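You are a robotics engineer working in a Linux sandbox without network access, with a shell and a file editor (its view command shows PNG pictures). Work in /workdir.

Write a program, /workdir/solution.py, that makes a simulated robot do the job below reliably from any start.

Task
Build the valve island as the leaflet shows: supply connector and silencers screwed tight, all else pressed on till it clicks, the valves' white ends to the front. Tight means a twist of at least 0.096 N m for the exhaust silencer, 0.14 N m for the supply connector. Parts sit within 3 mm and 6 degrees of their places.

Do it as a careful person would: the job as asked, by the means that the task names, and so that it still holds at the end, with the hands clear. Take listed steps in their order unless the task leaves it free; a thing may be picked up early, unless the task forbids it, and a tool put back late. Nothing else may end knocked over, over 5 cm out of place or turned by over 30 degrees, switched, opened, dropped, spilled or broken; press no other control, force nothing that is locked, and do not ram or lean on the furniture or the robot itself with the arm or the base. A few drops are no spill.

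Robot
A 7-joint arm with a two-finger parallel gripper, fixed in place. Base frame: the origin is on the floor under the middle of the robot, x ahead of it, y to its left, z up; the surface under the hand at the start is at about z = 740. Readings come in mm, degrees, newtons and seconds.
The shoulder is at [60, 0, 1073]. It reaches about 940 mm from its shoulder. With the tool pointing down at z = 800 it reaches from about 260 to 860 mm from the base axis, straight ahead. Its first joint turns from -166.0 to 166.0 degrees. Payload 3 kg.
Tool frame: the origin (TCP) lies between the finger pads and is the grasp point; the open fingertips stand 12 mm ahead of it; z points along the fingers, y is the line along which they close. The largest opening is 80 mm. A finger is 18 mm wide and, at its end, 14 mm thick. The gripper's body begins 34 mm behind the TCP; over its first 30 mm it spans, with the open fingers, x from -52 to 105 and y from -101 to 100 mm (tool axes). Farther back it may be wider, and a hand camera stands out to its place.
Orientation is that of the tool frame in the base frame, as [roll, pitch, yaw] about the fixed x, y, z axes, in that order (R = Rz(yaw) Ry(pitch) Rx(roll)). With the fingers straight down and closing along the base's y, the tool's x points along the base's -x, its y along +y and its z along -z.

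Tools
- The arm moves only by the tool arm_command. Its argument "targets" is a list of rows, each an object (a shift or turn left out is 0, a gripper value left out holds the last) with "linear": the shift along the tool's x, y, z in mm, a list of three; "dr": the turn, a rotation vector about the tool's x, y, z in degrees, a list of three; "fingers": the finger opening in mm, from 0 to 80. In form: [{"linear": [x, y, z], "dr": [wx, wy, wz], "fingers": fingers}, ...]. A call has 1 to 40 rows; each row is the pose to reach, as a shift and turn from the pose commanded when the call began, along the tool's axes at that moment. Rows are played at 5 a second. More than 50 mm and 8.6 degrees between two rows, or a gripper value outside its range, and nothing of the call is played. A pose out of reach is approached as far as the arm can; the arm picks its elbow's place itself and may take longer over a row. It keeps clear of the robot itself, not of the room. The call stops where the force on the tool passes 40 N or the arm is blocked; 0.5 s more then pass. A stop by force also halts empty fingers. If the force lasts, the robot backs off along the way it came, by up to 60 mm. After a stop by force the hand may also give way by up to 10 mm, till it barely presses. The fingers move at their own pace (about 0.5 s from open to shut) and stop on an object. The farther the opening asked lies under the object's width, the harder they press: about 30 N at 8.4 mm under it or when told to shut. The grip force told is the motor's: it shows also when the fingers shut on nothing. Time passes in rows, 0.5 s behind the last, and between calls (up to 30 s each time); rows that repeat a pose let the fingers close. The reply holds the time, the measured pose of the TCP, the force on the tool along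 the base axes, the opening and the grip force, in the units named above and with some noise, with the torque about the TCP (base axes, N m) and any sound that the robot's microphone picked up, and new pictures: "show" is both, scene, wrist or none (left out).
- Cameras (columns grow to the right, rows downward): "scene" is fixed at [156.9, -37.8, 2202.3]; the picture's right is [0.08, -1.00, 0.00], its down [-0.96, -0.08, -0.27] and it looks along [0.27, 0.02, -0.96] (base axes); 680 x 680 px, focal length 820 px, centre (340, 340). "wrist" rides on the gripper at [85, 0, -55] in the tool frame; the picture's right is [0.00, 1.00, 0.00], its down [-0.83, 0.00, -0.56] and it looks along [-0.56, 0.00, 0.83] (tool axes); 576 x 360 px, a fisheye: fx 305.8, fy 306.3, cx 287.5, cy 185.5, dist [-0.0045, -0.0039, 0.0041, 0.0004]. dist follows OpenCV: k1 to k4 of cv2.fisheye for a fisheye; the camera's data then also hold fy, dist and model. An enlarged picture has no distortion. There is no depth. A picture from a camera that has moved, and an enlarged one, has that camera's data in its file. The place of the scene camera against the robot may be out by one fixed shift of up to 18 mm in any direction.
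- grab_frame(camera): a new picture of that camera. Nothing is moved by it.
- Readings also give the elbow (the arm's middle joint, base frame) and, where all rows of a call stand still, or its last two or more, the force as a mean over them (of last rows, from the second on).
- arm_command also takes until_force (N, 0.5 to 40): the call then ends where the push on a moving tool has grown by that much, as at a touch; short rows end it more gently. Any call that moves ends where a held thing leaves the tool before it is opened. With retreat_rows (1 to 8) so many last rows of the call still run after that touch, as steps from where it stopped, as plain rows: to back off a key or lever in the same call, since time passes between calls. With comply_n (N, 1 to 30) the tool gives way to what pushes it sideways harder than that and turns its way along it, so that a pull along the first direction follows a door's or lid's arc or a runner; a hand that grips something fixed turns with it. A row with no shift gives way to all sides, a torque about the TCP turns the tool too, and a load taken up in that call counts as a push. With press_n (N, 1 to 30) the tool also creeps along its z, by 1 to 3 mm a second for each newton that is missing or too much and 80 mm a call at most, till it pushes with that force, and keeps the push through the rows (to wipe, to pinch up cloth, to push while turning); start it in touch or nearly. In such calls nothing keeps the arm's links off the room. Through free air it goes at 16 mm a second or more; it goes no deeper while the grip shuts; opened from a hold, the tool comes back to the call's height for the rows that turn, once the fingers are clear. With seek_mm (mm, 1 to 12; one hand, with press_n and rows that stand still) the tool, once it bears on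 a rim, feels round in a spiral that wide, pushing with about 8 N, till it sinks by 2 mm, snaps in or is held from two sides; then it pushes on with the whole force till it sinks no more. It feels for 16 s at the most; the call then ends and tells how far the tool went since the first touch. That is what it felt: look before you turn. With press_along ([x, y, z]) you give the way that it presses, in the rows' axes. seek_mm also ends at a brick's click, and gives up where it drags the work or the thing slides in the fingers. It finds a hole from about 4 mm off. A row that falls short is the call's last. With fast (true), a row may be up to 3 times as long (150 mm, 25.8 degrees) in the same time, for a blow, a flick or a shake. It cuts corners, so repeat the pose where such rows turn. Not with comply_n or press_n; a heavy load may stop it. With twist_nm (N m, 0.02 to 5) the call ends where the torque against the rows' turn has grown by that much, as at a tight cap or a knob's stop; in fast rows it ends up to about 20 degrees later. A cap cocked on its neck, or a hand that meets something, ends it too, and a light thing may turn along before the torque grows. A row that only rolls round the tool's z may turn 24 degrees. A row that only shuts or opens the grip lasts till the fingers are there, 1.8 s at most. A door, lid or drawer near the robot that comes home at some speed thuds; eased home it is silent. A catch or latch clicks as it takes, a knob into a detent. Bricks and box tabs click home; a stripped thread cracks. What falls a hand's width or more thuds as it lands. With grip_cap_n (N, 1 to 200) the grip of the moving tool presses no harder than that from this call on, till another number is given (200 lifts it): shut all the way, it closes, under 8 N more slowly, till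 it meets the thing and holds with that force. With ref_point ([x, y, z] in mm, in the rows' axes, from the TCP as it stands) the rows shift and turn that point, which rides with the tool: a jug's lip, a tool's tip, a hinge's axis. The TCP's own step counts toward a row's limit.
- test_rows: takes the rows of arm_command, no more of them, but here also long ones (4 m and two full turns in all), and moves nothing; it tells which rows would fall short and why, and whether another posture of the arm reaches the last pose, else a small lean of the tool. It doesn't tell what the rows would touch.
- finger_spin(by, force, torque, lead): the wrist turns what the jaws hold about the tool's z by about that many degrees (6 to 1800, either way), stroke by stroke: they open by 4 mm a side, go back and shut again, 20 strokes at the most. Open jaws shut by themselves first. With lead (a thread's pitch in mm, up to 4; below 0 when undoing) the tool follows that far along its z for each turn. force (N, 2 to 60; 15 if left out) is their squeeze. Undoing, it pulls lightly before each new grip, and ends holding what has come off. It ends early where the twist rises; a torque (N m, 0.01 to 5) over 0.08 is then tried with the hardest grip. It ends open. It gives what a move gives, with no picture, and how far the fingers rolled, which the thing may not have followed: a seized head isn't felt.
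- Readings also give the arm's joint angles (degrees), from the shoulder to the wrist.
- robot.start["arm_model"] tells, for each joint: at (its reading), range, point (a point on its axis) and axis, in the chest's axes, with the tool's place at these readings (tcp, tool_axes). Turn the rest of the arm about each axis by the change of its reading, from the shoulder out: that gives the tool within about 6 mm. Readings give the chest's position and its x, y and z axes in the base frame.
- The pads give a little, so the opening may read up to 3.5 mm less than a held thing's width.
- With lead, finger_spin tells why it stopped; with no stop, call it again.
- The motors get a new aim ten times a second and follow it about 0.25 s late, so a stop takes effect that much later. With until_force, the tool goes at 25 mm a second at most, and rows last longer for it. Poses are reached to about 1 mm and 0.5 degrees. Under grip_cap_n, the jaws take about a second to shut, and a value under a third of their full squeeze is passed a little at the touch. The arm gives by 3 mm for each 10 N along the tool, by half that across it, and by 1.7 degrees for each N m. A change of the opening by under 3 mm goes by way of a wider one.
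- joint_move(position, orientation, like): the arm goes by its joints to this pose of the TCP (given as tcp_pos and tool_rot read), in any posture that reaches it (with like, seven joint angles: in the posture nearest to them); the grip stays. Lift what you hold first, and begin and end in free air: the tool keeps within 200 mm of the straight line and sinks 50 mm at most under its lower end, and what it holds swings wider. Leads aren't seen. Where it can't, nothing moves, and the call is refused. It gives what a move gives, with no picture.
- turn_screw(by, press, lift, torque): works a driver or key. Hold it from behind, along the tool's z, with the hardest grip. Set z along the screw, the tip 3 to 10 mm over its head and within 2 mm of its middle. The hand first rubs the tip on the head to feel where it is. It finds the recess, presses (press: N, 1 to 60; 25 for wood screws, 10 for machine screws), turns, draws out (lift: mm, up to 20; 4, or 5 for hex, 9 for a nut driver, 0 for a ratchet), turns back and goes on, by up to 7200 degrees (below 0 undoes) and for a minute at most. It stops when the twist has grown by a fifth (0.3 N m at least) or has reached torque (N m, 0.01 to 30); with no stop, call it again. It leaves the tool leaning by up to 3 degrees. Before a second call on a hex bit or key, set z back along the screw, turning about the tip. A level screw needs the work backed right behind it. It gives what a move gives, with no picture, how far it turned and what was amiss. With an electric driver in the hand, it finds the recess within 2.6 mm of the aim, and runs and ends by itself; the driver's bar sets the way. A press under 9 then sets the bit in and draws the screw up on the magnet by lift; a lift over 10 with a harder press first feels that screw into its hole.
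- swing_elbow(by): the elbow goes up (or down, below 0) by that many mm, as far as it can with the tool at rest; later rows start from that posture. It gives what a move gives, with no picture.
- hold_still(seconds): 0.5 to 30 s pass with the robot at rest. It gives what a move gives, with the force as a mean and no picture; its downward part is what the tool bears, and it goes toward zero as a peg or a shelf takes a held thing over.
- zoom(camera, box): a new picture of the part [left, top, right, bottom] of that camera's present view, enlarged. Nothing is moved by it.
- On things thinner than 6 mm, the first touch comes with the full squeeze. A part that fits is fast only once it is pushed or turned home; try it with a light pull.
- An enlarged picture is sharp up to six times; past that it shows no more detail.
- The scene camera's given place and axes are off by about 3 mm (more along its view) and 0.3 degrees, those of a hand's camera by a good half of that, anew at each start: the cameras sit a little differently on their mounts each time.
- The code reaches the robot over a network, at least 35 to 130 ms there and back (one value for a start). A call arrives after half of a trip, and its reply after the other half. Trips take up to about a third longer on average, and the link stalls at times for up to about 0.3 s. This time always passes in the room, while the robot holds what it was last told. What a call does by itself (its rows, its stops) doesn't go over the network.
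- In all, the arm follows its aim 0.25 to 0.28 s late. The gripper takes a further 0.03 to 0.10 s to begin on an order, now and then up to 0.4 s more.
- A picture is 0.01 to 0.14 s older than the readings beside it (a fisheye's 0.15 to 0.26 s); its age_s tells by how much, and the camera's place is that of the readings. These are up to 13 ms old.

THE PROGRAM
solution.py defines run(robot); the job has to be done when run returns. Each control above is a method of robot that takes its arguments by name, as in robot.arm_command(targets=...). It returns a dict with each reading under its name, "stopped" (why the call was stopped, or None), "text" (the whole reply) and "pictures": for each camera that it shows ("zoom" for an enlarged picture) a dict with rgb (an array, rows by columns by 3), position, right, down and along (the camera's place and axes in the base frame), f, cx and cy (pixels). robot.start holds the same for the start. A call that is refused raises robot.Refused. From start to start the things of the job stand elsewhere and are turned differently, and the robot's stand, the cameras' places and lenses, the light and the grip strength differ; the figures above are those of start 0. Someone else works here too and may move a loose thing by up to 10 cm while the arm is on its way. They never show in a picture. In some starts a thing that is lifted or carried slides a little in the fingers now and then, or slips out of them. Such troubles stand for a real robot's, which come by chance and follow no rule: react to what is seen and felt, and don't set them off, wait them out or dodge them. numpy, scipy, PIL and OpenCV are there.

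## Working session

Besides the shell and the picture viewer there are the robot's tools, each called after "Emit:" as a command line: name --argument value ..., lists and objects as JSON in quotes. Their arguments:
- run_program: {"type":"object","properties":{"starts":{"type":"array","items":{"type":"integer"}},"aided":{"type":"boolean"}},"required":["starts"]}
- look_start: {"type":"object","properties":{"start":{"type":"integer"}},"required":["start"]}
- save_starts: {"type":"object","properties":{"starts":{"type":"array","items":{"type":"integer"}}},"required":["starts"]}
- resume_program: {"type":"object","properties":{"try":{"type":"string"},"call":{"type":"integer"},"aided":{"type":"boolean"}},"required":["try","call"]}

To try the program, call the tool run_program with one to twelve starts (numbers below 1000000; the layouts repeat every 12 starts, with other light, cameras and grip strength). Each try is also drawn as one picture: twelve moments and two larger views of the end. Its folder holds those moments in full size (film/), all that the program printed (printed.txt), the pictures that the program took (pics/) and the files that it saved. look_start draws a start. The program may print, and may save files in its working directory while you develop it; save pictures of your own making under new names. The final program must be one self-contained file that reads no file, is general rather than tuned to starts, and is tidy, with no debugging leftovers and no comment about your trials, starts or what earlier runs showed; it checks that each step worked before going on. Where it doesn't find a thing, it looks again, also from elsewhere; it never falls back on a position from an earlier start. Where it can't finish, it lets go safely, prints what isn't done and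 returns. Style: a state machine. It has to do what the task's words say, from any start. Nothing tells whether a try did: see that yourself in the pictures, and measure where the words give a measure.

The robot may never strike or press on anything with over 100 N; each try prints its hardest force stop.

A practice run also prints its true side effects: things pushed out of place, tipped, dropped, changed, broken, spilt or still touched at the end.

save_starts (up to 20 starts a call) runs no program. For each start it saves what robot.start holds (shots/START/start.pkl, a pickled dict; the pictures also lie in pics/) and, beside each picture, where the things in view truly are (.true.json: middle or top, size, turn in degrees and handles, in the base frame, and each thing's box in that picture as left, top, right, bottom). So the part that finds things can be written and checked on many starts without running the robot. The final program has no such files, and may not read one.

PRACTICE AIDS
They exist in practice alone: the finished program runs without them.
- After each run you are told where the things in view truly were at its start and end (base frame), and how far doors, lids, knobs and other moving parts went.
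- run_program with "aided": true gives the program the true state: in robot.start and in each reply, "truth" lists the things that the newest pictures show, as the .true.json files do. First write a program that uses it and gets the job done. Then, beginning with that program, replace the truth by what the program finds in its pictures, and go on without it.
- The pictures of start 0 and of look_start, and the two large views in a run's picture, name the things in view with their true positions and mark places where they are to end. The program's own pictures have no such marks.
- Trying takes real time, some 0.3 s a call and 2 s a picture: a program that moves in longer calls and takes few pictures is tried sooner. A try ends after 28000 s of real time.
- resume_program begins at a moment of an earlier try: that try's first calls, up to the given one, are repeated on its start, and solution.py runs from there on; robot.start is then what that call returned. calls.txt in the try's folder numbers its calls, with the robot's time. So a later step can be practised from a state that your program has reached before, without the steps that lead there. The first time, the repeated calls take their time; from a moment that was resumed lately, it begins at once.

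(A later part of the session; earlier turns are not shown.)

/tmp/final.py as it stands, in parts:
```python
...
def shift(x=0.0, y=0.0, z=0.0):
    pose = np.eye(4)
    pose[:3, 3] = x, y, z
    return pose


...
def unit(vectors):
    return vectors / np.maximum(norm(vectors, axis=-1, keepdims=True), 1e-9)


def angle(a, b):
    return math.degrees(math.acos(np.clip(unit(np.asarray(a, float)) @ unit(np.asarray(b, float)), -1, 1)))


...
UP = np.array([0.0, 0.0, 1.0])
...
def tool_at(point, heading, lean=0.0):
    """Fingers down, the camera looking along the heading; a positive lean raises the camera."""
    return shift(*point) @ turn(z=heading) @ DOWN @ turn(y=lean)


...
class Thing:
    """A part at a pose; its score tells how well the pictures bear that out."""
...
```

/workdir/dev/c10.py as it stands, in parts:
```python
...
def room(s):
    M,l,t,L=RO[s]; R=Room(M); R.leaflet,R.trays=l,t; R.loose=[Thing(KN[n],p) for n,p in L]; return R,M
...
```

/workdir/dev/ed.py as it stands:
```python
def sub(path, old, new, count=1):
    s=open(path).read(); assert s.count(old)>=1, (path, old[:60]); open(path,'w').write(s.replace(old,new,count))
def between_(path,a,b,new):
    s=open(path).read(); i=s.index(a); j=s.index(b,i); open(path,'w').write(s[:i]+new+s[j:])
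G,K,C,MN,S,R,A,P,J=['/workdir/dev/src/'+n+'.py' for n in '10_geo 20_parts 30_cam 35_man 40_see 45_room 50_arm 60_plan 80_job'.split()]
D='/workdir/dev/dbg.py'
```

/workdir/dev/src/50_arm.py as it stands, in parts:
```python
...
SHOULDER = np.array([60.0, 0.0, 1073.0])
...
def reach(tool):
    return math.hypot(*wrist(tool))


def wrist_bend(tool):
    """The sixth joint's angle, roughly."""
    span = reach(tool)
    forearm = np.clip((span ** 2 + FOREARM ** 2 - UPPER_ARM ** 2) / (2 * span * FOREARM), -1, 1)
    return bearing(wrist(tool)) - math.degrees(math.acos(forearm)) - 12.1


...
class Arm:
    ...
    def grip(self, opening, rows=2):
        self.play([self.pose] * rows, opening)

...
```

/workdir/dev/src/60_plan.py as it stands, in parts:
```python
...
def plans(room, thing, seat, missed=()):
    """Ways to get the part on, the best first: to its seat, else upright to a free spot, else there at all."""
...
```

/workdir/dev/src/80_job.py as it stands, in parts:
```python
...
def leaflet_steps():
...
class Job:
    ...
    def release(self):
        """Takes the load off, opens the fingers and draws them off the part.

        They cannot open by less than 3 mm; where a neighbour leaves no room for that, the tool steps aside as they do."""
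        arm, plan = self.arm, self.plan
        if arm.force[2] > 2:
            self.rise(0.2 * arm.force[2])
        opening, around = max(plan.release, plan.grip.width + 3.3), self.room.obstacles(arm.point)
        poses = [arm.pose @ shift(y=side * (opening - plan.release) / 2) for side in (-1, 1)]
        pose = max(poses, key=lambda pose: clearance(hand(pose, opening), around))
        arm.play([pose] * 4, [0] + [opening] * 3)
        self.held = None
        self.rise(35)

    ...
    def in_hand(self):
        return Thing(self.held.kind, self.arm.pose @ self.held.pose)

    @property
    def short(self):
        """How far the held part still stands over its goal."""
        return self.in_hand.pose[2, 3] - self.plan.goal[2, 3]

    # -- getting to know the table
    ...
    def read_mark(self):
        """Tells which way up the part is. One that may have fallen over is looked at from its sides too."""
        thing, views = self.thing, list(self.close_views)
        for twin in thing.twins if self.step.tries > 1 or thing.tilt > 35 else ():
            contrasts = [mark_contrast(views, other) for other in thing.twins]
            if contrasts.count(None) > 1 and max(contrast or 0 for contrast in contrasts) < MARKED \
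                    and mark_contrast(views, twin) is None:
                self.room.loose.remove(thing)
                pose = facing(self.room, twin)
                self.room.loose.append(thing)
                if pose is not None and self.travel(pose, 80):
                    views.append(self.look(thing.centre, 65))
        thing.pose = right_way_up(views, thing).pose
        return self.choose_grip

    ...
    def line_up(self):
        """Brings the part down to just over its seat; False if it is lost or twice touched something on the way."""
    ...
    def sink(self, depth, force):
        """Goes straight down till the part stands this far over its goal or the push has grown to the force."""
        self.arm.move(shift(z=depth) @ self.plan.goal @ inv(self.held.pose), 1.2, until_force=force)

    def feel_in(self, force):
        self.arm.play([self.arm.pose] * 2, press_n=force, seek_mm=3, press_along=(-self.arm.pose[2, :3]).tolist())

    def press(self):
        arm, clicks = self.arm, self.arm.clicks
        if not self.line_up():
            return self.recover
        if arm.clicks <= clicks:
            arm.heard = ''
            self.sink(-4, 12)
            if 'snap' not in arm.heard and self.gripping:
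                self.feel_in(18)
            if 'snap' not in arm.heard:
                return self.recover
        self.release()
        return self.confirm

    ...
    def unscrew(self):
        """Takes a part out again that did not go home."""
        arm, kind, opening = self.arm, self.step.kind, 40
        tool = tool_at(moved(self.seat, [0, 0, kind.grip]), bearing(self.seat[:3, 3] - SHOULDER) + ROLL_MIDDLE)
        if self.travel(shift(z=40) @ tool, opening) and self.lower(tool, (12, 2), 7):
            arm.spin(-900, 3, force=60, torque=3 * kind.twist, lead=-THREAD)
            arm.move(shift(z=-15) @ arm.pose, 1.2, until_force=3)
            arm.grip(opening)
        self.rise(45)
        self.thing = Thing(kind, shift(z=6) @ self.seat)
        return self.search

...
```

```bash
cd /workdir; for s in 2 12; do echo "#### $s"; grep -v "^ *$" runs/030_start$s/printed.txt | sed -n 6,200p | grep -v "sink ->\|line_up\|follow_slide\|feel_hold\|carry ->\|'by': 360" | sed 's/the force on the tool changed by as much as was asked; the commanded pose now lies on the r/FORCE/' | cut -c1-210 | head -70; done
```

```text
#### 2
    49 take_stock -> next_step (11.0s #14) doub0.92 doub0.93 sing0.91 sing0.87 blan0.90 exha0.87 exha0.88 sole0.73 sole0.87 sole0.86 sole0.99 supp0.66 hose0.58 hose0.66 hose0.67 hose0.66 n=16
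    70    > arm_ {'until_force': 10} | stopped in row 5: FORCEo |  | p [815.0, 245.1, 773.7] F [0.0, -0.7, 0.8] T [0.0, 0.07, 0.04] gap 0.0  
    71    > arm_ {'until_force': 10} | stopped in row 3: FORCEo |  | p [815.1, 244.3, 771.8] F [-0.8, -4.2, 1.1] T [0.02, 0.09, 0.25] gap 0.0  
    73    > arm_ {'until_force': 10} | stopped in row 4: FORCEo |  | p [817.6, 245.5, 771.6] F [-1.0, -2.5, 4.9] T [-0.03, 0.27, 0.21] gap 0.0  
    74 PUSHED hose fitting 829.8403955828798
    74 next_step -> examine (0.0s #14) === hose fitting station 1 try 1 J[5.0, 64.0, 11.0, 71.0, -70.0, 1.0, -123.0]
    84 examine -> choose_grip (0.4s #16) [95.3, -408.8, -14.5] tilt 0 s0.81 err[-0.1, -0.3, 0.8] dyaw 0.0 tilt 0.0/0 loose 16
    84 choose_grip -> pick (0.5s #16) cost 11.3 seated True w 14 open 30.0 rel 26 at [0.0, 0.0, 31.0] lean 20 roll 13/21 reach 691/476
    94 pick -> carry (0.1s #18) 
   108    > arm_ {'until_force': 12} |  | snap | p [414.8, 496.5, 790.9] F [-2.0, 1.3, 8.7] T [0.02, 0.08, -0.02] gap 12.7  
   112 press -> confirm (0.1s #19) 
   114 confirm -> next_step (0.1s #20) done True err[0.1, -0.1, -0.2] dyaw 0.0 tilt 0.0/0
   114 next_step -> examine (0.0s #20) === supply connector the supply port try 1 J[30.0, 32.0, 21.0, 126.0, -16.0, 7.0, -13.0]
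   121 examine -> choose_grip (1.1s #22) [29.4, -347.7, -1.7] tilt 0 s0.68 err[0.1, 0.2, 0.6] dyaw 0.0 tilt 0.0/0 loose 15
   121 choose_grip -> pick (0.3s #22) cost 1.4 seated True w 23 open 39.0 rel 35 at [0.0, 0.0, 29.0] lean 0 roll 39/17 reach 661/579
   133 pick -> carry (0.2s #24) 
   145    > arm_ {'until_force': 5} | stopped in row 7: FORCEo |  | p [405.6, 563.6, 795.3] F [-0.3, -0.5, 0.2] T [0.01, -0.01, 0.02] gap 26.0  
   271 screw -> tighten (0.1s #25) 
   285    > fing {'by': 180, 'force': 60, 'torque': 0.25, 'lead': 1.5} | the twist at the wrist rose to the torque asked for |  | p [405.7, 564.3, 783.5] F [-0.4, -0.2, 0.1] T [0.01, -0.01, -0.02] gap 36.8 1.0 
   289 tighten -> confirm (0.0s #25) 
   361    > fing {'by': -900, 'force': 60, 'torque': 0.6000000000000001, 'lead': -1.5} |  |  | p [405.7, 564.5, 791.5] F [-0.3, 0.5, 0.5] T [0.01, -0.02, 0.0] gap 36.9 -900.0 -195.6
   405    > fing {'by': -900, 'force': 60, 'torque': 0.6000000000000001, 'lead': -1.5} | it has come off its thread and is still held |  | p [406.1, 563.6, 799.1] F [0.6, 0.4, -0.9] T [0.0, 0.05, 0.02] gap 22.6
   407    > arm_ {'until_force': 3} | stopped in row 6: FORCEo |  | p [405.9, 563.7, 794.4] F [0.7, -0.6, 0.5] T [0.02, -0.01, 0.01] gap 22.6  
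   410 unscrew -> search (0.1s #25) 
   423 search -> next_step (1.1s #27) 
   423 next_step -> examine (0.0s #27) === supply connector the supply port try 2 J[40.0, 30.0, 23.0, 95.0, -22.0, 70.0, -28.0]
   430 examine -> choose_grip (1.8s #29) [0.3, 122.1, 15.3] tilt 0 s0.70 err[-0.1, 0.4, 0.6] dyaw 0.0 tilt 0.0/0 loose 15
   430 choose_grip -> pick (0.2s #29) cost 1.2 seated True w 23 open 39.0 rel 35 at [0.0, 0.0, 29.0] lean 0 roll 16/17 reach 578/579
   441    > arm_ {'until_force': 15} | stopped in row 2: FORCEo |  | p [405.8, 564.3, 794.5] F [-0.5, 0.0, -0.4] T [0.0, 0.1, -0.02] gap 26.1  
   441 pick -> let_go (0.2s #31) 
   442    > arm_ {'until_force': 4} | stopped in row 3: FORCEo |  | p [405.8, 564.3, 794.5] F [-0.3, 0.9, -1.0] T [0.03, 0.05, 0.05] gap 26.1  
   445 let_go -> search (0.0s #31) 
   452 search -> next_step (1.0s #33) 
   452 next_step -> examine (0.0s #33) === supply connector the supply port try 3 J[39.0, 31.0, 24.0, 94.0, -22.0, 70.0, -28.0]
   459 examine -> choose_grip (1.6s #35) [0.2, 122.1, 15.8] tilt 0 s0.67 err[-0.2, 0.3, 1.1] dyaw 0.0 tilt 0.0/0 loose 15
   459 choose_grip -> pick (0.2s #35) cost 1.3 seated True w 23 open 39.0 rel 35 at [0.0, 0.0, 29.0] lean 0 roll 16/17 reach 578/579
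   470    > arm_ {'until_force': 15} | stopped in row 2: FORCEo |  | p [405.8, 564.3, 794.3] F [1.6, 2.7, 0.0] T [-0.01, -0.03, 0.02] gap 26.1  
   470 pick -> let_go (0.1s #37) 
   471    > arm_ {'until_force': 4} | stopped in row 2: FORCEo |  | p [405.8, 564.3, 794.3] F [0.1, -0.2, -0.1] T [-0.02, 0.06, 0.0] gap 26.1  
   474 let_go -> search (0.0s #37) 
   481 search -> next_step (1.0s #39) 
   481 next_step -> examine (0.0s #39) === supply connector the supply port try 4 J[38.0, 31.0, 25.0, 95.0, -22.0, 70.0, -27.0]
   488 examine -> choose_grip (2.0s #41) [0.2, 122.1, 15.8] tilt 0 s0.69 err[-0.2, 0.3, 1.1] dyaw 0.0 tilt 0.0/0 loose 15
   488 choose_grip -> pick (0.2s #41) cost 1.3 seated True w 23 open 39.0 rel 35 at [0.0, 0.0, 29.0] lean 0 roll 15/17 reach 578/579
   499    > arm_ {'until_force': 15} | stopped in row 2: FORCEo |  | p [406.0, 564.5, 794.4] F [0.1, 3.0, 0.5] T [0.05, 0.0, 0.01] gap 25.7  
   499 pick -> let_go (0.1s #43) 
   501    > arm_ {'until_force': 4} | stopped in row 2: FORCEo |  | p [406.0, 564.5, 794.4] F [-0.9, 0.7, 0.4] T [-0.01, 0.01, -0.01] gap 25.7  
   504 let_go -> search (0.0s #43) 
   510 search -> next_step (1.0s #45) 
   510 next_step -> examine (0.0s #45) === supply connector the supply port try 5 J[38.0, 31.0, 25.0, 95.0, -23.0, 70.0, -27.0]
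   516 examine -> choose_grip (2.0s #47) [0.2, 122.0, 15.7] tilt 0 s0.69 err[-0.1, 0.2, 1.0] dyaw 0.0 tilt 0.0/0 loose 15
   516 choose_grip -> pick (0.2s #47) cost 1.3 seated True w 23 open 39.0 rel 35 at [0.0, 0.0, 29.0] lean 0 roll 15/17 reach 578/579
   528    > arm_ {'until_force': 15} | stopped in row 2: FORCEo |  | p [406.1, 564.6, 795.4] F [1.4, 3.0, -0.2] T [0.04, 0.04, 0.04] gap 26.0  
   528 pick -> let_go (0.1s #49) 
   529    > arm_ {'until_force': 4} | stopped in row 2: FORCEo |  | p [406.1, 564.6, 795.4] F [1.1, -0.9, 0.6] T [-0.01, 0.01, -0.02] gap 26.0  
   532 let_go -> search (0.0s #49) 
   539 search -> next_step (1.0s #51) 
   539 next_step -> examine (0.0s #51) === supply connector the supply port try 6 J[38.0, 31.0, 25.0, 94.0, -22.0, 70.0, -28.0]
   546 examine -> choose_grip (1.5s #53) [0.5, 121.9, 15.0] tilt 0 s0.67 err[0.2, 0.4, 0.3] dyaw 0.0 tilt 0.0/0 loose 15
   546 choose_grip -> pick (0.2s #53) cost 1.3 seated True w 23 open 39.0 rel 35 at [0.0, 0.0, 29.0] lean 0 roll 7/17 reach 579/579
   557 pick -> carry (0.1s #55) 
   567    > arm_ {'until_force': 5} | stopped in row 8: FORCEo |  | p [405.7, 564.1, 795.3] F [-1.1, -0.8, 0.2] T [0.01, 0.02, 0.0] gap 25.6  
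   692 screw -> tighten (0.1s #56) 
   707    > fing {'by': 180, 'force': 60, 'torque': 0.25, 'lead': 1.5} | the twist at the wrist rose to the torque asked for |  | p [406.0, 564.4, 783.5] F [0.2, -0.1, 0.8] T [-0.05, 0.04, -0.02] gap 36.0 1.0 1
   710 tighten -> confirm (0.0s #56) 
   711 confirm -> next_step (0.1s #57) done True err[-0.2, 0.1, 0.3] dyaw 0.0 tilt 0.0/0
The valve island is built.
                                                                                                                                                                                                                  
#### 12
    47 take_stock -> next_step (13.5s #14) doub0.86 doub0.89 sing0.81 sing0.80 blan0.90 exha0.82 exha0.73 sole0.83 sole0.83 sole0.93 sole0.88 supp0.70 hose0.63 hose0.71 hose0.71 hose0.68 n=16
    83 PUSHED solenoid coil 812.640154967126
    83 next_step -> examine (0.0s #14) === solenoid coil station 1 try 1 J[16.0, 64.0, 6.0, 73.0, -62.0, -2.0, -127.0]
    93 examine -> read_mark (0.2s #16) [263.5, 394.2, -13.0] tilt 0 s1.00 err[0.4, 0.3, 0.3] dyaw -1.2 tilt 0.0/0 loose 16
    93 choose_grip -> pick (0.2s #16) cost 14.0 seated False w 18 open 34.0 rel 34.0 at [0.0, 0.0, 32.0] lean 40 roll 179/22 reach 706/531
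   108 pick -> carry (0.2s #18) 
   120    > arm_ {'until_force': 3} | stopped in row 8: FORCEo |  | p [425.8, 290.4, 773.3] F [-0.1, 0.0, 0.3] T [0.03, 0.03, -0.01] gap 16.9  
   122 set_down -> again (0.0s #18) 
   129 examine -> read_mark (0.4s #20) [-159.9, 300.7, -13.0] tilt 0 s0.81 err[0.0, 0.6, 0.3] dyaw 1.4 tilt 0.0/0 loose 16
   129 read_mark -> choose_grip (0.0s #20) tilt 0 err[0.0, 0.6, 0.3] dyaw 1.4 tilt 0.0/0
   129 choose_grip -> pick (0.2s #20) cost 0.3 seated True w 18 open 34.0 rel 30 at [0.0, 0.0, 32.0] lean 0 roll 23/-6 reach 391/485
   138 pick -> carry (0.1s #22) 
   150    > arm_ {'until_force': 12} | stopped in row 13: FORCE | snap | p [625.8, 57.9, 803.1] F [-0.2, 1.0, 0.2] T [0.05, -0.05, 0.03] gap 17.2  
   153 press -> confirm (0.1s #23) 
   154 confirm -> next_step (0.1s #24) done True err[0.1, -0.0, 0.3] dyaw 0.0 tilt 0.0/0
   154 next_step -> examine (0.0s #24) === exhaust silencer the rear exhaust port try 1 J[21.0, 26.0, -15.0, 123.0, 12.0, 33.0, -2.0]
   160 examine -> choose_grip (0.9s #26) [-30.6, -210.5, 0.5] tilt 0 s0.77 err[0.7, 0.4, -0.2] dyaw 0.0 tilt 0.0/0 loose 15
   160 choose_grip -> pick (0.7s #26) cost 0.1 seated True w 18 open 34.0 rel 30 at [0.0, 0.0, 34.0] lean 0 roll 14/13 reach 462/489
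   170 pick -> carry (0.2s #28) 
   180    > arm_ {'until_force': 5} | stopped in row 8: FORCEo |  | p [615.8, -131.9, 798.7] F [0.3, 0.0, 0.3] T [0.0, 0.0, 0.0] gap 17.2  
   298 screw -> tighten (0.1s #29) 
   312    > fing {'by': 180, 'force': 60, 'torque': 0.17500000000000002, 'lead': 1.5} | the twist at the wrist rose to the torque asked for |  | p [616.1, -132.1, 784.3] F [0.5, -0.1, -0.1] T [0.01, 0.0, -0.02]
   314 tighten -> confirm (0.0s #29) 
   386    > fing {'by': -900, 'force': 60, 'torque': 0.42000000000000004, 'lead': -1.5} |  |  | p [616.7, -131.6, 799.1] F [0.4, 0.1, -0.2] T [-0.04, 0.03, 0.02] gap 28.1 -900.0 -198.4
   443    > fing {'by': -900, 'force': 60, 'torque': 0.42000000000000004, 'lead': -1.5} | it has come off its thread and is still held |  | p [616.1, -132.0, 806.1] F [0.2, 0.7, -0.9] T [-0.01, 0.02, 0.02] gap 
   445    > arm_ {'until_force': 3} | stopped in row 5: FORCEo |  | p [615.8, -132.1, 801.5] F [-0.6, -0.9, -0.5] T [-0.03, -0.02, -0.02] gap 17.3  
   448 unscrew -> search (0.1s #29) 
   460 search -> next_step (0.7s #31) 
   460 next_step -> examine (0.0s #31) === exhaust silencer the rear exhaust port try 2 J[-23.0, 14.0, 11.0, 117.0, -13.0, 60.0, -32.0]
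   468 examine -> choose_grip (1.5s #33) [29.9, -121.8, 16.8] tilt 0 s0.71 err[0.2, 0.2, -0.9] dyaw 0.0 tilt 0.0/0 loose 15
   468 choose_grip -> pick (0.7s #33) cost 0.1 seated True w 18 open 34.0 rel 30 at [0.0, 0.0, 34.0] lean 0 roll 13/13 reach 488/489
   478    > arm_ {'until_force': 15} | stopped in row 2: FORCEo |  | p [616.3, -131.8, 797.8] F [0.2, -0.4, -0.2] T [0.01, 0.0, -0.01] gap 17.0  
   478 pick -> let_go (0.2s #35) 
   480    > arm_ {'until_force': 4} | stopped in row 2: FORCEo |  | p [616.6, -131.9, 797.5] F [0.0, 0.2, 0.4] T [-0.01, 0.04, -0.03] gap 17.0  
   482 let_go -> search (0.0s #35) 
   489 search -> next_step (0.7s #37) 
   489 next_step -> examine (0.0s #37) === exhaust silencer the rear exhaust port try 3 J[-25.0, 14.0, 13.0, 117.0, -14.0, 61.0, -31.0]
   495 examine -> choose_grip (0.9s #39) [29.7, -121.9, 17.0] tilt 0 s0.72 err[-0.1, 0.0, -0.7] dyaw 0.0 tilt 0.0/0 loose 15
   495 choose_grip -> pick (0.7s #39) cost 0.1 seated True w 18 open 34.0 rel 30 at [0.0, 0.0, 34.0] lean 0 roll 14/13 reach 488/489
   506 pick -> carry (0.1s #41) 
   515    > arm_ {'until_force': 5} | stopped in row 8: FORCEo |  | p [615.7, -132.0, 798.7] F [0.6, -1.0, 0.0] T [0.04, -0.02, -0.01] gap 17.0  
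   632 screw -> tighten (0.1s #42) 
   647    > fing {'by': 180, 'force': 60, 'torque': 0.17500000000000002, 'lead': 1.5} | the twist at the wrist rose to the torque asked for |  | p [616.3, -132.0, 784.2] F [0.0, -0.4, 0.6] T [-0.01, 0.02, 0.0] 
   650 tighten -> confirm (0.0s #42) 
   651 confirm -> next_step (0.1s #43) done True err[0.3, -0.1, -0.2] dyaw 0.0 tilt 0.0/0
The valve island is built.
                                                                                                                                                                                                                  
```

View /workdir/runs/030_start12/film.png

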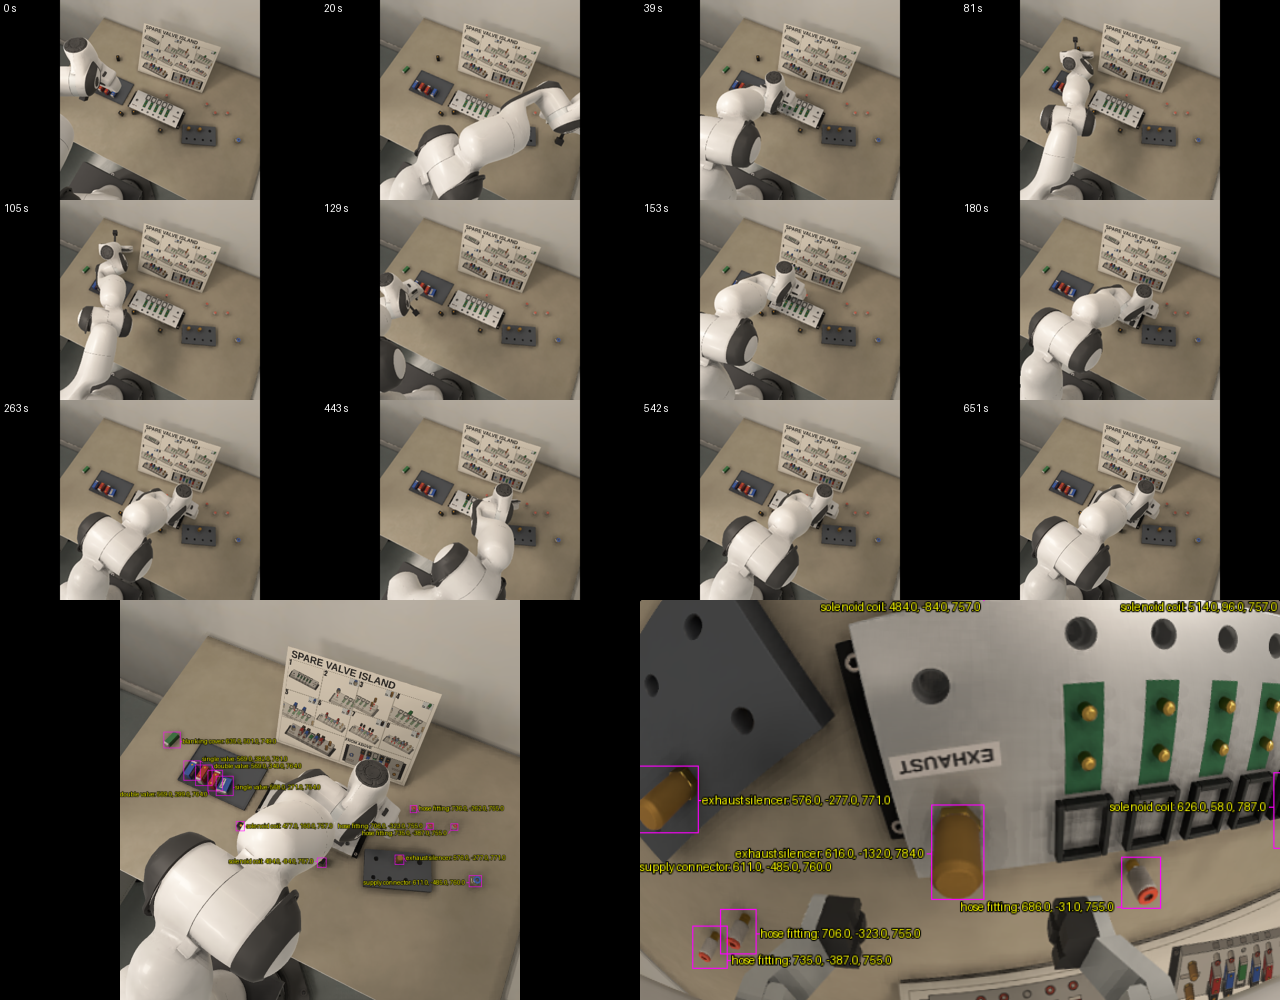

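```bash
cd /workdir; cat > dev/lw.py <<'E'
__name__='x'
exec(open('/workdir/dev/c10.py').read())
for s in range(12,24):
    R,M=room(s)
    for st in leaflet_steps():
        seat=M@shift(*st.foot); th=min((t for t in R.loose if t.kind is st.kind),key=lambda t:norm(t.centre-seat[:3,3]))
        p=next(plans(R,th,seat),None)
        if p is None: print(s,st.kind.name,'noplan')
        else:
            for nm,t in (('pick',th.pose@p.grip.hold),('put',p.goal@p.grip.hold)):
                l=angle(t[:3,2],-UP)
                fl=t[:3,3]-207*t[:3,2]; v=SHOULDER-fl; w=fl+88*unit(v-t[:3,2]*(v@t[:3,2]))
                if l>25: print(s,st.kind.name,nm,'lean',round(l),'bend',round(wrist_bend(t)),'reach',round(reach(t)),'wrist z',round(w[2]))
        R.loose.remove(th); R.fitted.append(Thing(st.kind,seat))
for r,z in ((787,28),(802,15),(866,15)):
    t=tool_at([60+r,0,740+z],180,45)@shift(-9,0,-12); fl=t[:3,3]-207*t[:3,2]; v=SHOULDER-fl; w=fl+88*unit(v-t[:3,2]*(v@t[:3,2])); print('test push',round(wrist_bend(t)),w.round())
E
export OMP_NUM_THREADS=1; timeout 400 python3 dev/lw.py
```

```text
13 solenoid coil pick lean 40 bend -1 reach 507 wrist z 917
13 solenoid coil put lean 40 bend 62 reach 482 wrist z 988
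19 solenoid coil pick lean 40 bend 9 reach 699 wrist z 875
19 solenoid coil put lean 40 bend 61 reach 525 wrist z 974
21 supply connector pick lean 30 bend 40 reach 680 wrist z 930
21 supply connector put lean 60 bend 94 reach 627 wrist z 936
22 solenoid coil pick lean 30 bend 20 reach 678 wrist z 914
22 solenoid coil put lean 30 bend 12 reach 408 wrist z 954
test push -18 [624.   0. 854.]
test push -16 [639.   0. 841.]
test push -4 [703.   0. 841.]
```

```bash
cd /workdir; grep -n "self.short\|j.short" dev/src/*.py dev/dbg.py; python3 - <<'E'
exec(open('/workdir/dev/ed.py').read())
sub(J,'''    def short(self):
        """How far the held part still stands over its goal."""
        return self.in_hand.pose[2, 3] - self.plan.goal[2, 3]
''','''    def on_thread(self):
        """Whether the held part is one to screw, and stands as deep in its port as it goes without turning."""
        x, y, z = (self.in_hand.pose - self.plan.goal)[:3, 3]
        return self.held.kind.twist > 0 and self.plan.seated and math.hypot(x, y) < 7 and z < 7.5
''')
sub(J,'''                room.loose.remove(thing)
                return self.carry if''','''                room.loose.remove(thing)
                if self.on_thread:
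                    return self.screw
                return self.carry if''')
sub(J,'''        if not self.line_up():
            return self.recover
        self.sink(1, 5)
        if self.short > 7.5:
            self.feel_in(8)
        if self.short > 7.5 or not self.gripping:
''','''        if not self.on_thread and not self.line_up():
            return self.recover
        self.sink(1, 5)
        if not self.on_thread:
            self.feel_in(8)
        if not self.on_thread or not self.gripping:
''')
sub(J,'''"""Takes a part out again that did not go home."""''','''"""Turns a part that did not go home back to the start of its thread, for a new try."""''')
sub(J,'''        They cannot open by less than 3 mm; where a neighbour leaves no room for that, the tool steps aside as they do."""''','''        They cannot open by less than 3 mm; where a neighbour leaves no room for that, the tool steps aside."""''')
E
cat dev/src/*.py | awk 'length>120{print NR": "length": "$0}'
```

```text
dev/src/80_job.py:395:        if self.short > 7.5:
dev/src/80_job.py:397:        if self.short > 7.5 or not self.gripping:
146: 123:     mark: tuple = ()        # a bright dot on its top or a dark hole in its foot, if its shape does not tell which is which
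220: 122:         return [Thing(self.kind, self.pose @ middle @ turn(x=roll) @ inv(middle), self.score) for roll in self.kind.rolls]
566: 124:     """Refines a rough pose. A part that is all but level is taken to be so, and to rest on the ground if it nearly does."""
625: 126:             spot, ring = (np.median(sample(view.level[..., 1], view.project(point + radius * circle))) for radius in (1.2, 6))
807: 127:             foot = np.array([[x, y, z] for x in (-57, 60) for y, z in ((146, 0), (146, -DECK), (166, 5 - DECK), (166, -DECK))])
813: 128:         inside = any(box.half[2] < 3 and (abs(moved(inv(box.pose), point))[:2] < box.half[:2] - 15).all() for box in self.trays)
831: 122:                 mask = np.uint8(view.colour[kind.colour] > 0.5) * view.clear * (1 - self.fixed_colours(view, kind.colour))
844: 125:                     if not kind.patch[0] * (0.35 if kind is lost else 1) < area < kind.patch[1] or not self.in_reach(point) \
848: 128:                     showing = sorted((other for other in views if other.sees(point, 12)), key=lambda other: -other.scale(point))
1074: 121:         face = np.array([[u, 0, z] for u in np.linspace(-breadth, breadth, breadth + 1) for z in np.arange(*kind.flank)])
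1160: 130:         grip.cost += strain + 5 * sum(norm((tool - other)[:3, 3]) < 25 and norm((tool - other)[:3, :3]) < 0.4 for other in missed)
1183: 126:         gaps = [clearance([bounds(Thing(thing.kind, shift(*way * far) @ thing.pose))], beside) for far in (0, 0.3, 0.6, 1, 2)]
1190: 125:             start = tool_at(top + moved(turn(z=heading), [x, y, 0]), heading + side, lean) @ shift(9 * np.sign(lean), 0, -12)
1247: 123:         stops = [first] + [drawn_in(pose, back) if back and reach(pose) > 480 else pose for pose in (first, last)] + [last]
1251: 124:         gap = min(clearance(hand(pose, opening) + ([bounds(Thing(held.kind, pose @ held.pose))] if held else []), obstacles)
1404: 128:         rows = [((-130, 19, 330), (110, 29, 360)), ((-230, 12, 330), (50, 14, 330)), ((-170, 22, 360), (170, 26, 380))][variant]
1504: 122:                 if room.credible(thing, room.fitted) and min(likeness([view], thing) for view in self.close_views) > 0.25:
1559: 124:                 self.thing.pose = shift(*(arm.pose - touch)[:2, 3] * (1 if self.thing.kind.boxy else 0.7)) @ self.thing.pose
1595: 132:         held = shift(*centre) @ swing(held[:3, :3] @ self.plan.grip.hold[:3, 1], [0, 1, 0]) @ placed(held, 0) @ shift(*-kind.centre)
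1597: 121:         pose, _ = fit_edges([view], kind, tool @ held, [0.5, 0.1, 0.05, 0.2, 0.3, 0.2], (1.5, 0.8, 0.6), pad_frame(tool))
```

```bash
cd /workdir; cat dev/src/30_cam.py dev/src/35_man.py; sed -n 1,205p dev/src/40_see.py
```

```text
# ---------------------------------------------------------------- pictures

MOUNT = shift(85, 0, -55) @ turn(y=-34.2) @ turn(z=90)      # the hand camera in the tool frame
FRAME, FRAME_MIDDLE, FRAME_FOCUS = (576, 360), np.array([287.5, 185.5]), 306.0


def ramp(values, zero, one):
    return np.clip((values - zero) / (one - zero), 0, 1)


def fingers(gap):
    """The two fingers' pads and shanks, in the tool frame."""
    def piece(side, *rings):
        return Solid('', [[x, side * (gap / 2 + y), z] for z, half, near, far in rings
                          for x in (-half, half) for y in (near, far)])
    return [piece(side, *rings) for side in (-1, 1) for rings in (
        [(12.5, 9.5, -0.3, 13), (-9, 9.5, -0.3, 17)], [(-8, 10, 2, 17), (-24, 11, 9, 29), (-40, 12, 9, 29)])]


class View:
    """One enlarged picture of the hand camera, with the tool's pose and opening at that time."""

    def __init__(self, picture, tool, gap, mount):
        self.rgb = picture['rgb']
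        self.focus = picture['f']
        self.middle = np.array([picture['cx'], picture['cy']]) - 0.5
        self.tool, self.gap = tool, gap
        self.remount(mount)

    def remount(self, mount):
        self.camera = self.tool @ mount
        self.eye = self.camera[:3, 3]

    def develop(self, table):
        """Tells how much each pixel is of each colour, judged against the table's colour."""
        self.level = cv2.GaussianBlur(self.rgb.astype(np.float32), (0, 0), 0.7) / np.float32(table)
        log = np.log(self.level + 0.05)
        red, blue, light = log[..., 0] - log[..., 1], log[..., 2] - log[..., 1], self.level.max(2)
        plain = ramp(abs(red), 0.25, 0.15)
        self.colour = {
            'red': ramp(red, 0.3, 0.55) * ramp(blue, -0.6, -0.4),
            'blue': ramp(blue, 0.25, 0.45) * ramp(red, 0.25, 0.05),
            'green': ramp(red, -0.18, -0.35) * ramp(blue, 0.1, -0.05),
            'brown': ramp(blue, -0.18, -0.35) * ramp(red, 0.0, 0.1) * ramp(red, 0.5, 0.35),
            'yellow': ramp(blue, -0.3, -0.6) * ramp(light, 0.4, 0.6),
            'black': plain * ramp(light, 0.48, 0.3) * ramp(blue, 0.19, 0.12) * ramp(blue, -0.3, -0.15),
            'white': plain * ramp(light, 0.45, 0.65) * ramp(blue, 0.03, 0.06) * ramp(blue, 0.18, 0.14),
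            'slate': plain * ramp(light, 0.9, 0.75) * ramp(blue, 0.11, 0.15) * ramp(blue, 0.3, 0.25)}
        self.clear = 1 - self.cover([moved(self.tool, piece.corners) for piece in fingers(self.gap)], 3)
        return self

    def cover(self, hulls, grow=0):
        """The mask of these convex bodies, each given by its corners."""
        mask = np.zeros(self.rgb.shape[:2], np.uint8)
        for corners in hulls:
            if self.depth(corners).max() > 0:
                outline = np.clip(self.project(corners), -3e4, 3e4).round().astype(np.int32)
                cv2.fillConvexPoly(mask, cv2.convexHull(outline), 1)
        return cv2.dilate(mask, np.ones((2 * grow + 1,) * 2))

    def scale(self, point):
        """Pixels to the mm at this point."""
        return self.focus / max(self.depth(point), 1.0)

    def sees(self, point, radius=0.0):
        pixel = self.project(point)
        return bool(self.depth(point) > 20 and self.shows(pixel, radius * self.scale(point))
                    and self.clear[int(pixel[1]), int(pixel[0])])

    def depth(self, points):
        return (np.asarray(points, float) - self.eye) @ self.camera[:3, 2]

    def project(self, points):
        local = (np.asarray(points, float) - self.eye) @ self.camera[:3, :3]
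        return local[..., :2] / np.maximum(local[..., 2:], 1.0) * self.focus + self.middle

    def onto(self, pixels, height):
        """Where the rays through these pixels meet a level plane."""
        flat = (np.asarray(pixels, float) - self.middle) / self.focus
        rays = np.concatenate([flat, np.ones_like(flat[..., :1])], -1) @ self.camera[:3, :3].T
        return self.eye + rays * (height - self.eye[2]) / np.minimum(rays[..., 2:], -1e-3)

    def shows(self, pixels, border=0):
        return ((pixels >= border) & (pixels <= np.array(self.rgb.shape[1::-1]) - 1 - border)).all(-1)


def sample(image, pixels):
    """The image's values at these pixels (any array of x, y pairs)."""
    flat = pixels.reshape(-1, pixels.shape[-2], 2).astype(np.float32)
    values = cv2.remap(image, flat[..., 0], flat[..., 1], cv2.INTER_LINEAR, borderMode=cv2.BORDER_REPLICATE)
    return values.reshape(pixels.shape[:-1] + image.shape[2:])


def zoom_box(tool, point, radius):
    """The square of the fisheye frame that holds a ball round the point."""
    local = moved(inv(tool @ MOUNT), point)
    centre = FRAME_MIDDLE + unit(local[:2]) * math.radians(angle(local, UP)) * FRAME_FOCUS
    half = np.clip(FRAME_FOCUS * math.atan(radius / norm(local)), 44, FRAME[1] / 2)
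    centre = np.clip(centre, half, np.array(FRAME) - half)
    return [int(round(v)) for v in (*(centre - half), *(centre + half))]


# ---------------------------------------------------------------- finding the manifold

PITCH, PAD = 34.0, np.array([46.0, 16.0])
STATIONS = [2 * PITCH, PITCH, 0.0, -PITCH, -2 * PITCH]      # across the manifold, stations 1 to 5
DECK = 30.0                                                 # the manifold's top over the table


def greenness(view):
    rgb = cv2.GaussianBlur(view.rgb.astype(np.float32), (0, 0), 0.7)
    return (rgb[..., 1] - np.maximum(rgb[..., 0], rgb[..., 2] * 0.9)) / (rgb[..., 1] + 8)


def spot_manifold(view, height):
    """The manifold's pose from its row of green seals and the dark sockets behind them, or None.

    Its frame lies on the middle seal, x to the back and y to the supply port."""
    green = (greenness(view) > 0.2).astype(np.uint8)
    grey = view.rgb.astype(np.float32).mean(2)
    count, _, stats, centres = cv2.connectedComponentsWithStats(green)
    blobs = [view.onto(centres[k], height) for k in range(1, count) if stats[k, 4] > 60]
    inside = np.array([[x, y + side, 0] for y in STATIONS for x in (-18, 0, 19) for side in (-5, 5)])
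    beside = np.array([[x, y + side, 0] for y in STATIONS for x in (-18, 0, 19) for side in (-15, 15)])
    sockets = np.array([[x, y + side, 4] for y in STATIONS for x in (33, 40, 47) for side in (-11, 11)])
    best, found = 0.7, None
    for a, b in itertools.permutations(blobs, 2):
        steps = round(norm(b - a) / PITCH)
        if not 2 <= steps <= 4 or abs(norm(b - a) / steps - PITCH) > 3:
            continue
        for first in range(5 - steps):
            pose = shift(*(a + b) / 2) @ turn(z=bearing(b - a) - 90) @ shift(y=(2 - first - steps / 2) * PITCH)
            seen = [view.project(moved(pose, points)) for points in (inside, beside, sockets, sockets * [-1, 1, 1])]
            if not view.shows(seen[0]).all():
                continue
            score = sample(green, seen[0]).mean() - sample(green, seen[1]).mean()
            if score > best and sample(grey, seen[2]).mean() < sample(grey, seen[3]).mean():
                best, found = score, pose
    return found


def seal_outline():
    """Points on the seals' edges and the outward directions there, in the manifold's frame."""
    points, normals = [], []
    for y, side in itertools.product(STATIONS, (-1, 1)):
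        for t in np.linspace(-0.42, 0.42, 8):
            points.append([t * PAD[0], y + side * PAD[1] / 2, 0])
            normals.append([0, side, 0])
        for t in np.linspace(-0.35, 0.35, 5):
            points.append([side * PAD[0] / 2, y + t * PAD[1], 0])
            normals.append([side, 0, 0])
    return np.array(points), np.array(normals, float)


def seal_edges(view, points, normals, reach):
    """Where the picture shows those edges: which were found, their pixels and their normals."""
    pixels = view.project(points)
    along = unit(view.project(points + 0.1 * np.cross(normals, UP)) - pixels)
    across = along[:, ::-1] * [1, -1]
    across *= np.sign(((view.project(points + 0.1 * normals) - pixels) * across).sum(1))[:, None]
    steps = np.arange(-reach, reach + 0.1, 0.25)
    lines = pixels[:, None] + across[:, None] * steps[:, None]
    level = cv2.GaussianBlur(view.rgb.astype(np.float32).mean(2), (0, 0), 0.8)
    rise = np.gradient(map_coordinates(level, [lines[..., 1], lines[..., 0]], mode='nearest'), axis=1)
    green = sample(greenness(view), np.stack([lines - 3 * across[:, None], lines + 3 * across[:, None]]))
    rise *= (green[0] > 0.15) & (green[1] < 0.15)
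    peak = rise.argmax(1)
    good = view.shows(lines, 3).all(1) & (rise.max(1) > 0.8) & (peak > 0) & (peak < len(steps) - 1)
    return good, pixels + across * steps[peak, None], across


def calibrate(views, manifold, felt=False):
    """Fits the camera's mount and the manifold's pose to the seals' edges in all views.

    Returns both and the median miss in pixels. A height that was felt is kept."""
    points, normals = seal_outline()
    priors = np.array([0.1, 0.1, 0.1, 0.3, 0.3, 0.3, 0.01, 0.01, 0.01, 0.01, 0.01])

    def unpack(x):
        for view in views:
            view.remount(MOUNT @ nudge(x[:6]))
        pose = manifold @ shift(x[6], x[7], 0 if felt else x[8]) @ turn(z=x[9])
        return pose, moved(pose, points + normals * x[10])

    def misses(x):
        world = unpack(x)[1]
        return np.concatenate([((view.project(world) - pixels) * across).sum(1)[good]
                               for view, (good, pixels, across) in zip(views, edges)] + [x * priors])

    x = np.zeros(11)
    for reach in (18, 12, 6, 3, 3):
        pose, world = unpack(x)
        edges = [seal_edges(view, world, normals @ pose[:3, :3].T, reach) for view in views]
        fit = least_squares(misses, x, loss='cauchy', f_scale=reach / 8)
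        x = fit.x
    enough = sum(good.sum() > 30 for good, _, _ in edges) >= 3
    return MOUNT @ nudge(x[:6]), unpack(x)[0], np.median(abs(fit.fun)) if enough else math.inf



# ---------------------------------------------------------------- finding parts

SURE = 0.48     # the score from which a part counts as seen
PLAIN = 0.6     # the score from which its pose is trusted without a wider search
MARKED = 0.2    # the contrast from which its mark does


def outline(kind, eye):
    """The points of a part's pieces that an eye (in the part's frame) sees on their outlines."""
    found = []
    for piece in kind.pieces:
        facing = ((eye - piece.edges[:, :1]) * piece.edges[:, 2:]).sum(2) > 0
        creased = ((piece.edges[:, 2] * piece.edges[:, 3]).sum(1) < 0.6) & (piece.colour == 'metal')
        edges = piece.edges[(facing[:, 0] != facing[:, 1]) | creased & facing[:, 0]]
        for other in kind.pieces:
            if other is not piece:
                edges = edges[~other.hides(edges[:, 0], eye)]
        if len(edges):
            found.append((piece, edges))
    return found


def find_edges(view, kind, pose, reach):
    """Looks across the part's outlines for its edges, so many pixels either way.

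    Returns the outline's points, the pixels found for them, the normals there and how sure each is."""
    steps = np.arange(-reach - 3, reach + 3.1, 0.5)
    rows = [np.zeros((0, 8))]
    for piece, edges in outline(kind, moved(inv(pose), view.eye)):
        pixels = view.project(moved(pose, edges[:, 0]))
        across = unit(view.project(moved(pose, edges[:, 0] + 0.1 * edges[:, 1])) - pixels)[:, ::-1] * [1, -1]
        across *= np.sign(((pixels - view.project(moved(pose, piece.corners.mean(0)))) * across).sum(1))[:, None]
        lines = pixels[:, None] + across[:, None] * steps[:, None]
        level = sample(view.level, lines)
        rise = norm(level[:, 2:] - level[:, :-2], axis=2)
        before, here, after = rise[:, 4:-6], rise[:, 5:-5], rise[:, 6:-4]
        merit = here / (here + 0.03) * (here >= before) * (here > after) / (1 + (steps[6:-6] / reach) ** 2)
        if piece.colour in view.colour:
            member = sample(view.colour[piece.colour], lines)
            inner, outer = (member[:, :-12] + member[:, 2:-10]) / 2, (member[:, 12:] + member[:, 10:-2]) / 2
            merit *= 0.1 + 0.9 * inner * (1 - 0.85 * outer)
        else:
            merit *= 0.4 * here / (here + 0.03)
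        at = np.arange(len(lines)), merit.argmax(1)
        offset = steps[6:-6][at[1]] + 0.25 * (after - before)[at] / np.maximum((2 * here - after - before)[at], 1e-6)
        seen = view.shows(pixels, 4) & (sample(view.clear, lines[:, [4, len(steps) // 2, -5]]).min(1) > 0)
        rows.append(np.column_stack([edges[:, 0], pixels + across * offset[:, None], across, merit[at]])[seen])
    rows = np.concatenate(rows)
    return rows[:, :3], rows[:, 3:5], rows[:, 5:7], rows[:, 7]


def fit_edges(views, kind, pose, slack, reaches=(5.0, 3.0, 1.5, 0.8), frame=None):
    """Moves the part till its outlines lie on the pictures' edges.

    The slack is how far (mm, degrees) it may well be off, along the axes of the frame (else the base's).
    Returns the pose and the mean sureness of the edges that then fit."""
    centre = moved(pose, kind.centre)
    frame = shift(*centre) if frame is None else frame
    within = inv(frame) @ pose
    slack, x, support = np.array(slack, float), np.zeros(6), 0.0

    def misses(x):
        moved_pose = frame @ nudge(x * slack) @ within
        return np.concatenate([((view.project(moved(moved_pose, points)) - pixels) * across).sum(1)
                               for view, (points, pixels, across, _) in zip(views, edges)])

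    for reach in reaches:
        spans = [max(2, round(reach * view.scale(centre))) for view in views]
        edges = [find_edges(view, kind, frame @ nudge(x * slack) @ within, span) for view, span in zip(views, spans)]
        sure = np.concatenate([found[3] for found in edges])
        widths = np.concatenate([np.full(len(found[3]), span / 3) for found, span in zip(edges, spans)])
        if len(sure) < 10:
            return pose, 0.0
        slopes = np.column_stack([(misses(x + 0.01 * step) - misses(x)) / 0.01 for step in np.eye(6)])
        for widen in (3, 2, 1.4, 1, 1):
            miss = misses(x)
            weights = sure / (1 + (miss / widths / widen) ** 2) ** 2 / (2 * widths) ** 2
            x -= np.linalg.solve((slopes.T * weights) @ slopes + np.eye(6), (slopes.T * weights) @ miss + x)
        support = np.mean(sure * (abs(misses(x)) < 1.5 * widths))
    return frame @ nudge(x * slack) @ within, support


def stencils(view, kind, pose, origin, zoom, size):
    """Masks of the part's colours as the view would show them, and a band round its own colour."""
    eye = moved(inv(pose), view.eye)
    axis = 0 if kind.symmetry == 360 else 2

    def order(piece):
        if piece.colour == 'yellow':
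            return 1.0 if eye[2] > kind.height else -math.inf
        return -abs(eye[axis] - np.clip(eye[axis], piece.corners[:, axis].min(), piece.corners[:, axis].max()))

    names = sorted({piece.colour for piece in kind.pieces})
    labels = np.zeros((size, size), np.uint8)
    for piece in sorted(kind.pieces, key=order):
        corners = ((view.project(moved(pose, piece.corners)) - origin) * zoom + size // 2) * 16
        cv2.fillConvexPoly(labels, cv2.convexHull(corners.astype(np.int32)), names.index(piece.colour) + 1, shift=4)
    masks = {name: np.float32(labels == k + 1) for k, name in enumerate(names) if name != 'metal'}
    inner = cv2.dilate(masks[kind.colour], np.ones((3, 3)))
    return masks, cv2.dilate(inner, cv2.getStructuringElement(cv2.MORPH_ELLIPSE, (7, 7))) - inner


class Matcher:
    """Scores how well a part's colours would fit one view, anywhere within a radius of a point."""
    GRAIN, SIZE = 0.8, 101      # mm to the pixel, and the stencils' width

    def __init__(self, view, kind, point, radius):
        self.view, self.kind = view, kind
        self.zoom = 1 / (self.GRAIN * view.scale(point))
        self.origin, self.half = view.project(point), self.SIZE // 2 + int(1.3 * radius / self.GRAIN)
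        warp = np.column_stack([np.eye(2) * self.zoom, self.half - self.origin * self.zoom])
        self.maps = {name: cv2.warpAffine(view.colour[name] * view.clear, warp, (2 * self.half + 1,) * 2)
                     for name in {piece.colour for piece in kind.pieces} - {'metal'}}

    def scores(self, pose, centres):
        """The fit of the part in this attitude, with its centre at each of these points."""
        middle = self.view.project(moved(pose, self.kind.centre))
        masks, band = stencils(self.view, self.kind, pose, middle, self.zoom, self.SIZE)
        areas = {name: mask.sum() for name, mask in masks.items() if mask.sum() > 3 and name != 'yellow'}
        if self.kind.colour not in areas:
            return np.zeros(centres.shape[:-1])
        total = sum(area ** 0.5 for area in areas.values())
        kernels = {name: masks[name] / (area ** 0.5 * total) for name, area in areas.items()}
        kernels[self.kind.colour] -= 0.7 * band / band.sum()
        if 'yellow' in masks:
            far = cv2.erode(1 - masks['yellow'], np.ones((3, 3))) * masks[self.kind.colour]
            kernels['yellow'] = 0.1 * masks['yellow'] / max(masks['yellow'].sum(), 20) - 0.004 * far
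        fits = sum(cv2.matchTemplate(self.maps[name], np.float32(kernel), cv2.TM_CCORR)
                   for name, kernel in kernels.items())
        return sample(fits, (self.view.project(centres) - self.origin) * self.zoom + self.half - self.SIZE // 2)


def likeness(views, thing):
    """How well the part's colours fit the views where it is said to be (0 to 1)."""
    return float(np.mean([Matcher(view, thing.kind, thing.centre, 2).scores(thing.pose, thing.centre[None])[0]
                          for view in views]))


def settle(views, kind, pose, ground):
    """Refines a rough pose. A part that is all but level is taken to be so, and to rest on the ground if it nearly does."""
    pose, support = fit_edges(views, kind, pose, [4, 4, 4, 8, 8, 8])
    rests = np.concatenate([np.eye(3), -np.eye(3)])
    down = pose[:3, :3] @ rests[(rests @ pose[2, :3]).argmax()]
    if angle(down, UP) < (2.5 if kind.boxy else 6):
        centre = moved(pose, kind.centre)
        pose = shift(*centre) @ swing(down, UP) @ shift(*-centre) @ pose
        above = Thing(kind, pose).lowest - ground
        resting = abs(above) < 2
        pose, support = fit_edges(views, kind, shift(z=-above * resting) @ pose,
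                                  [2, 2, 0.1 if resting else 2, 0.01, 0.01, 4], (1.5, 0.8))
    thing = Thing(kind, pose)
    thing.score = 0.6 * likeness(views, thing) + 0.6 * support
    return thing


def rough_poses(views, kind, point, radius, attitudes, grid):
    """The best fits of the part's colours among these attitudes, resting on any point of the grid."""
    matchers = [Matcher(view, kind, point, radius) for view in views]
    found = []
    for attitude in attitudes:
        pose = attitude @ shift(*-kind.centre)
        centres = grid - UP * Thing(kind, pose).lowest
        scores = sum(matcher.scores(shift(*point) @ pose, centres) for matcher in matchers) / len(views)
        scores -= 0.002 * (centres[..., 2] - centres[..., 2].min())
        found.append((scores.max(), shift(*centres.reshape(-1, 3)[scores.argmax()]) @ pose))
    found.sort(key=lambda entry: -entry[0])
    poses = []
    for score, pose in found:
        alike = sum(angle(pose[:3, 2], other[:3, 2]) < 35 for other in poses)
        if score > max(0.2, found[0][0] - (0.12 if kind.boxy else 0.25)) and alike < (4 if kind.boxy else 2):
            poses.append(pose)
    return poses[:8]


def locate(views, kind, point, ground, radius=22):
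    """The likeliest pose of such a part within the radius of the point, as a Thing."""
    span = np.arange(-radius, radius + 1)
    heights = ground + np.array([0, 5, 9, 18, DECK, DECK + 6])
    grid = np.stack(np.meshgrid(point[0] + span, point[1] + span, heights), -1).reshape(len(span), -1, 3)
    best = Thing(kind, shift(*point), 0.0)
    for rank, attitudes in enumerate(kind.attitudes()):
        bar = best.score + 0.03 * (rank > 0)
        for pose in rough_poses(views, kind, point, radius + 15, attitudes, grid):
            thing = settle(views, kind, pose, ground)
            if thing.score > max(bar, best.score) and thing.lowest > ground - 4:
                best = thing
        if best.score > 0.8:
            break
    return best


def mark_contrast(views, thing):
    """How plainly the part's mark stands out where it should be; None if no view faces it."""
    point, normal = thing.mark
    circle = np.array([moved(turn(z=spin), [1, 0, 0]) for spin in range(0, 360, 20)]) @ thing.pose[:3, :3].T
    found = []
    for view in views:
        if angle(view.eye - point, normal) < 66 and view.sees(point, 8):
            spot, ring = (np.median(sample(view.level[..., 1], view.project(point + radius * circle))) for radius in (1.2, 6))
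            found.append(math.log((spot + 0.03) / (ring + 0.03)) * (1 if thing.kind.mark[2] else -1))
    return max(found, default=None)
```

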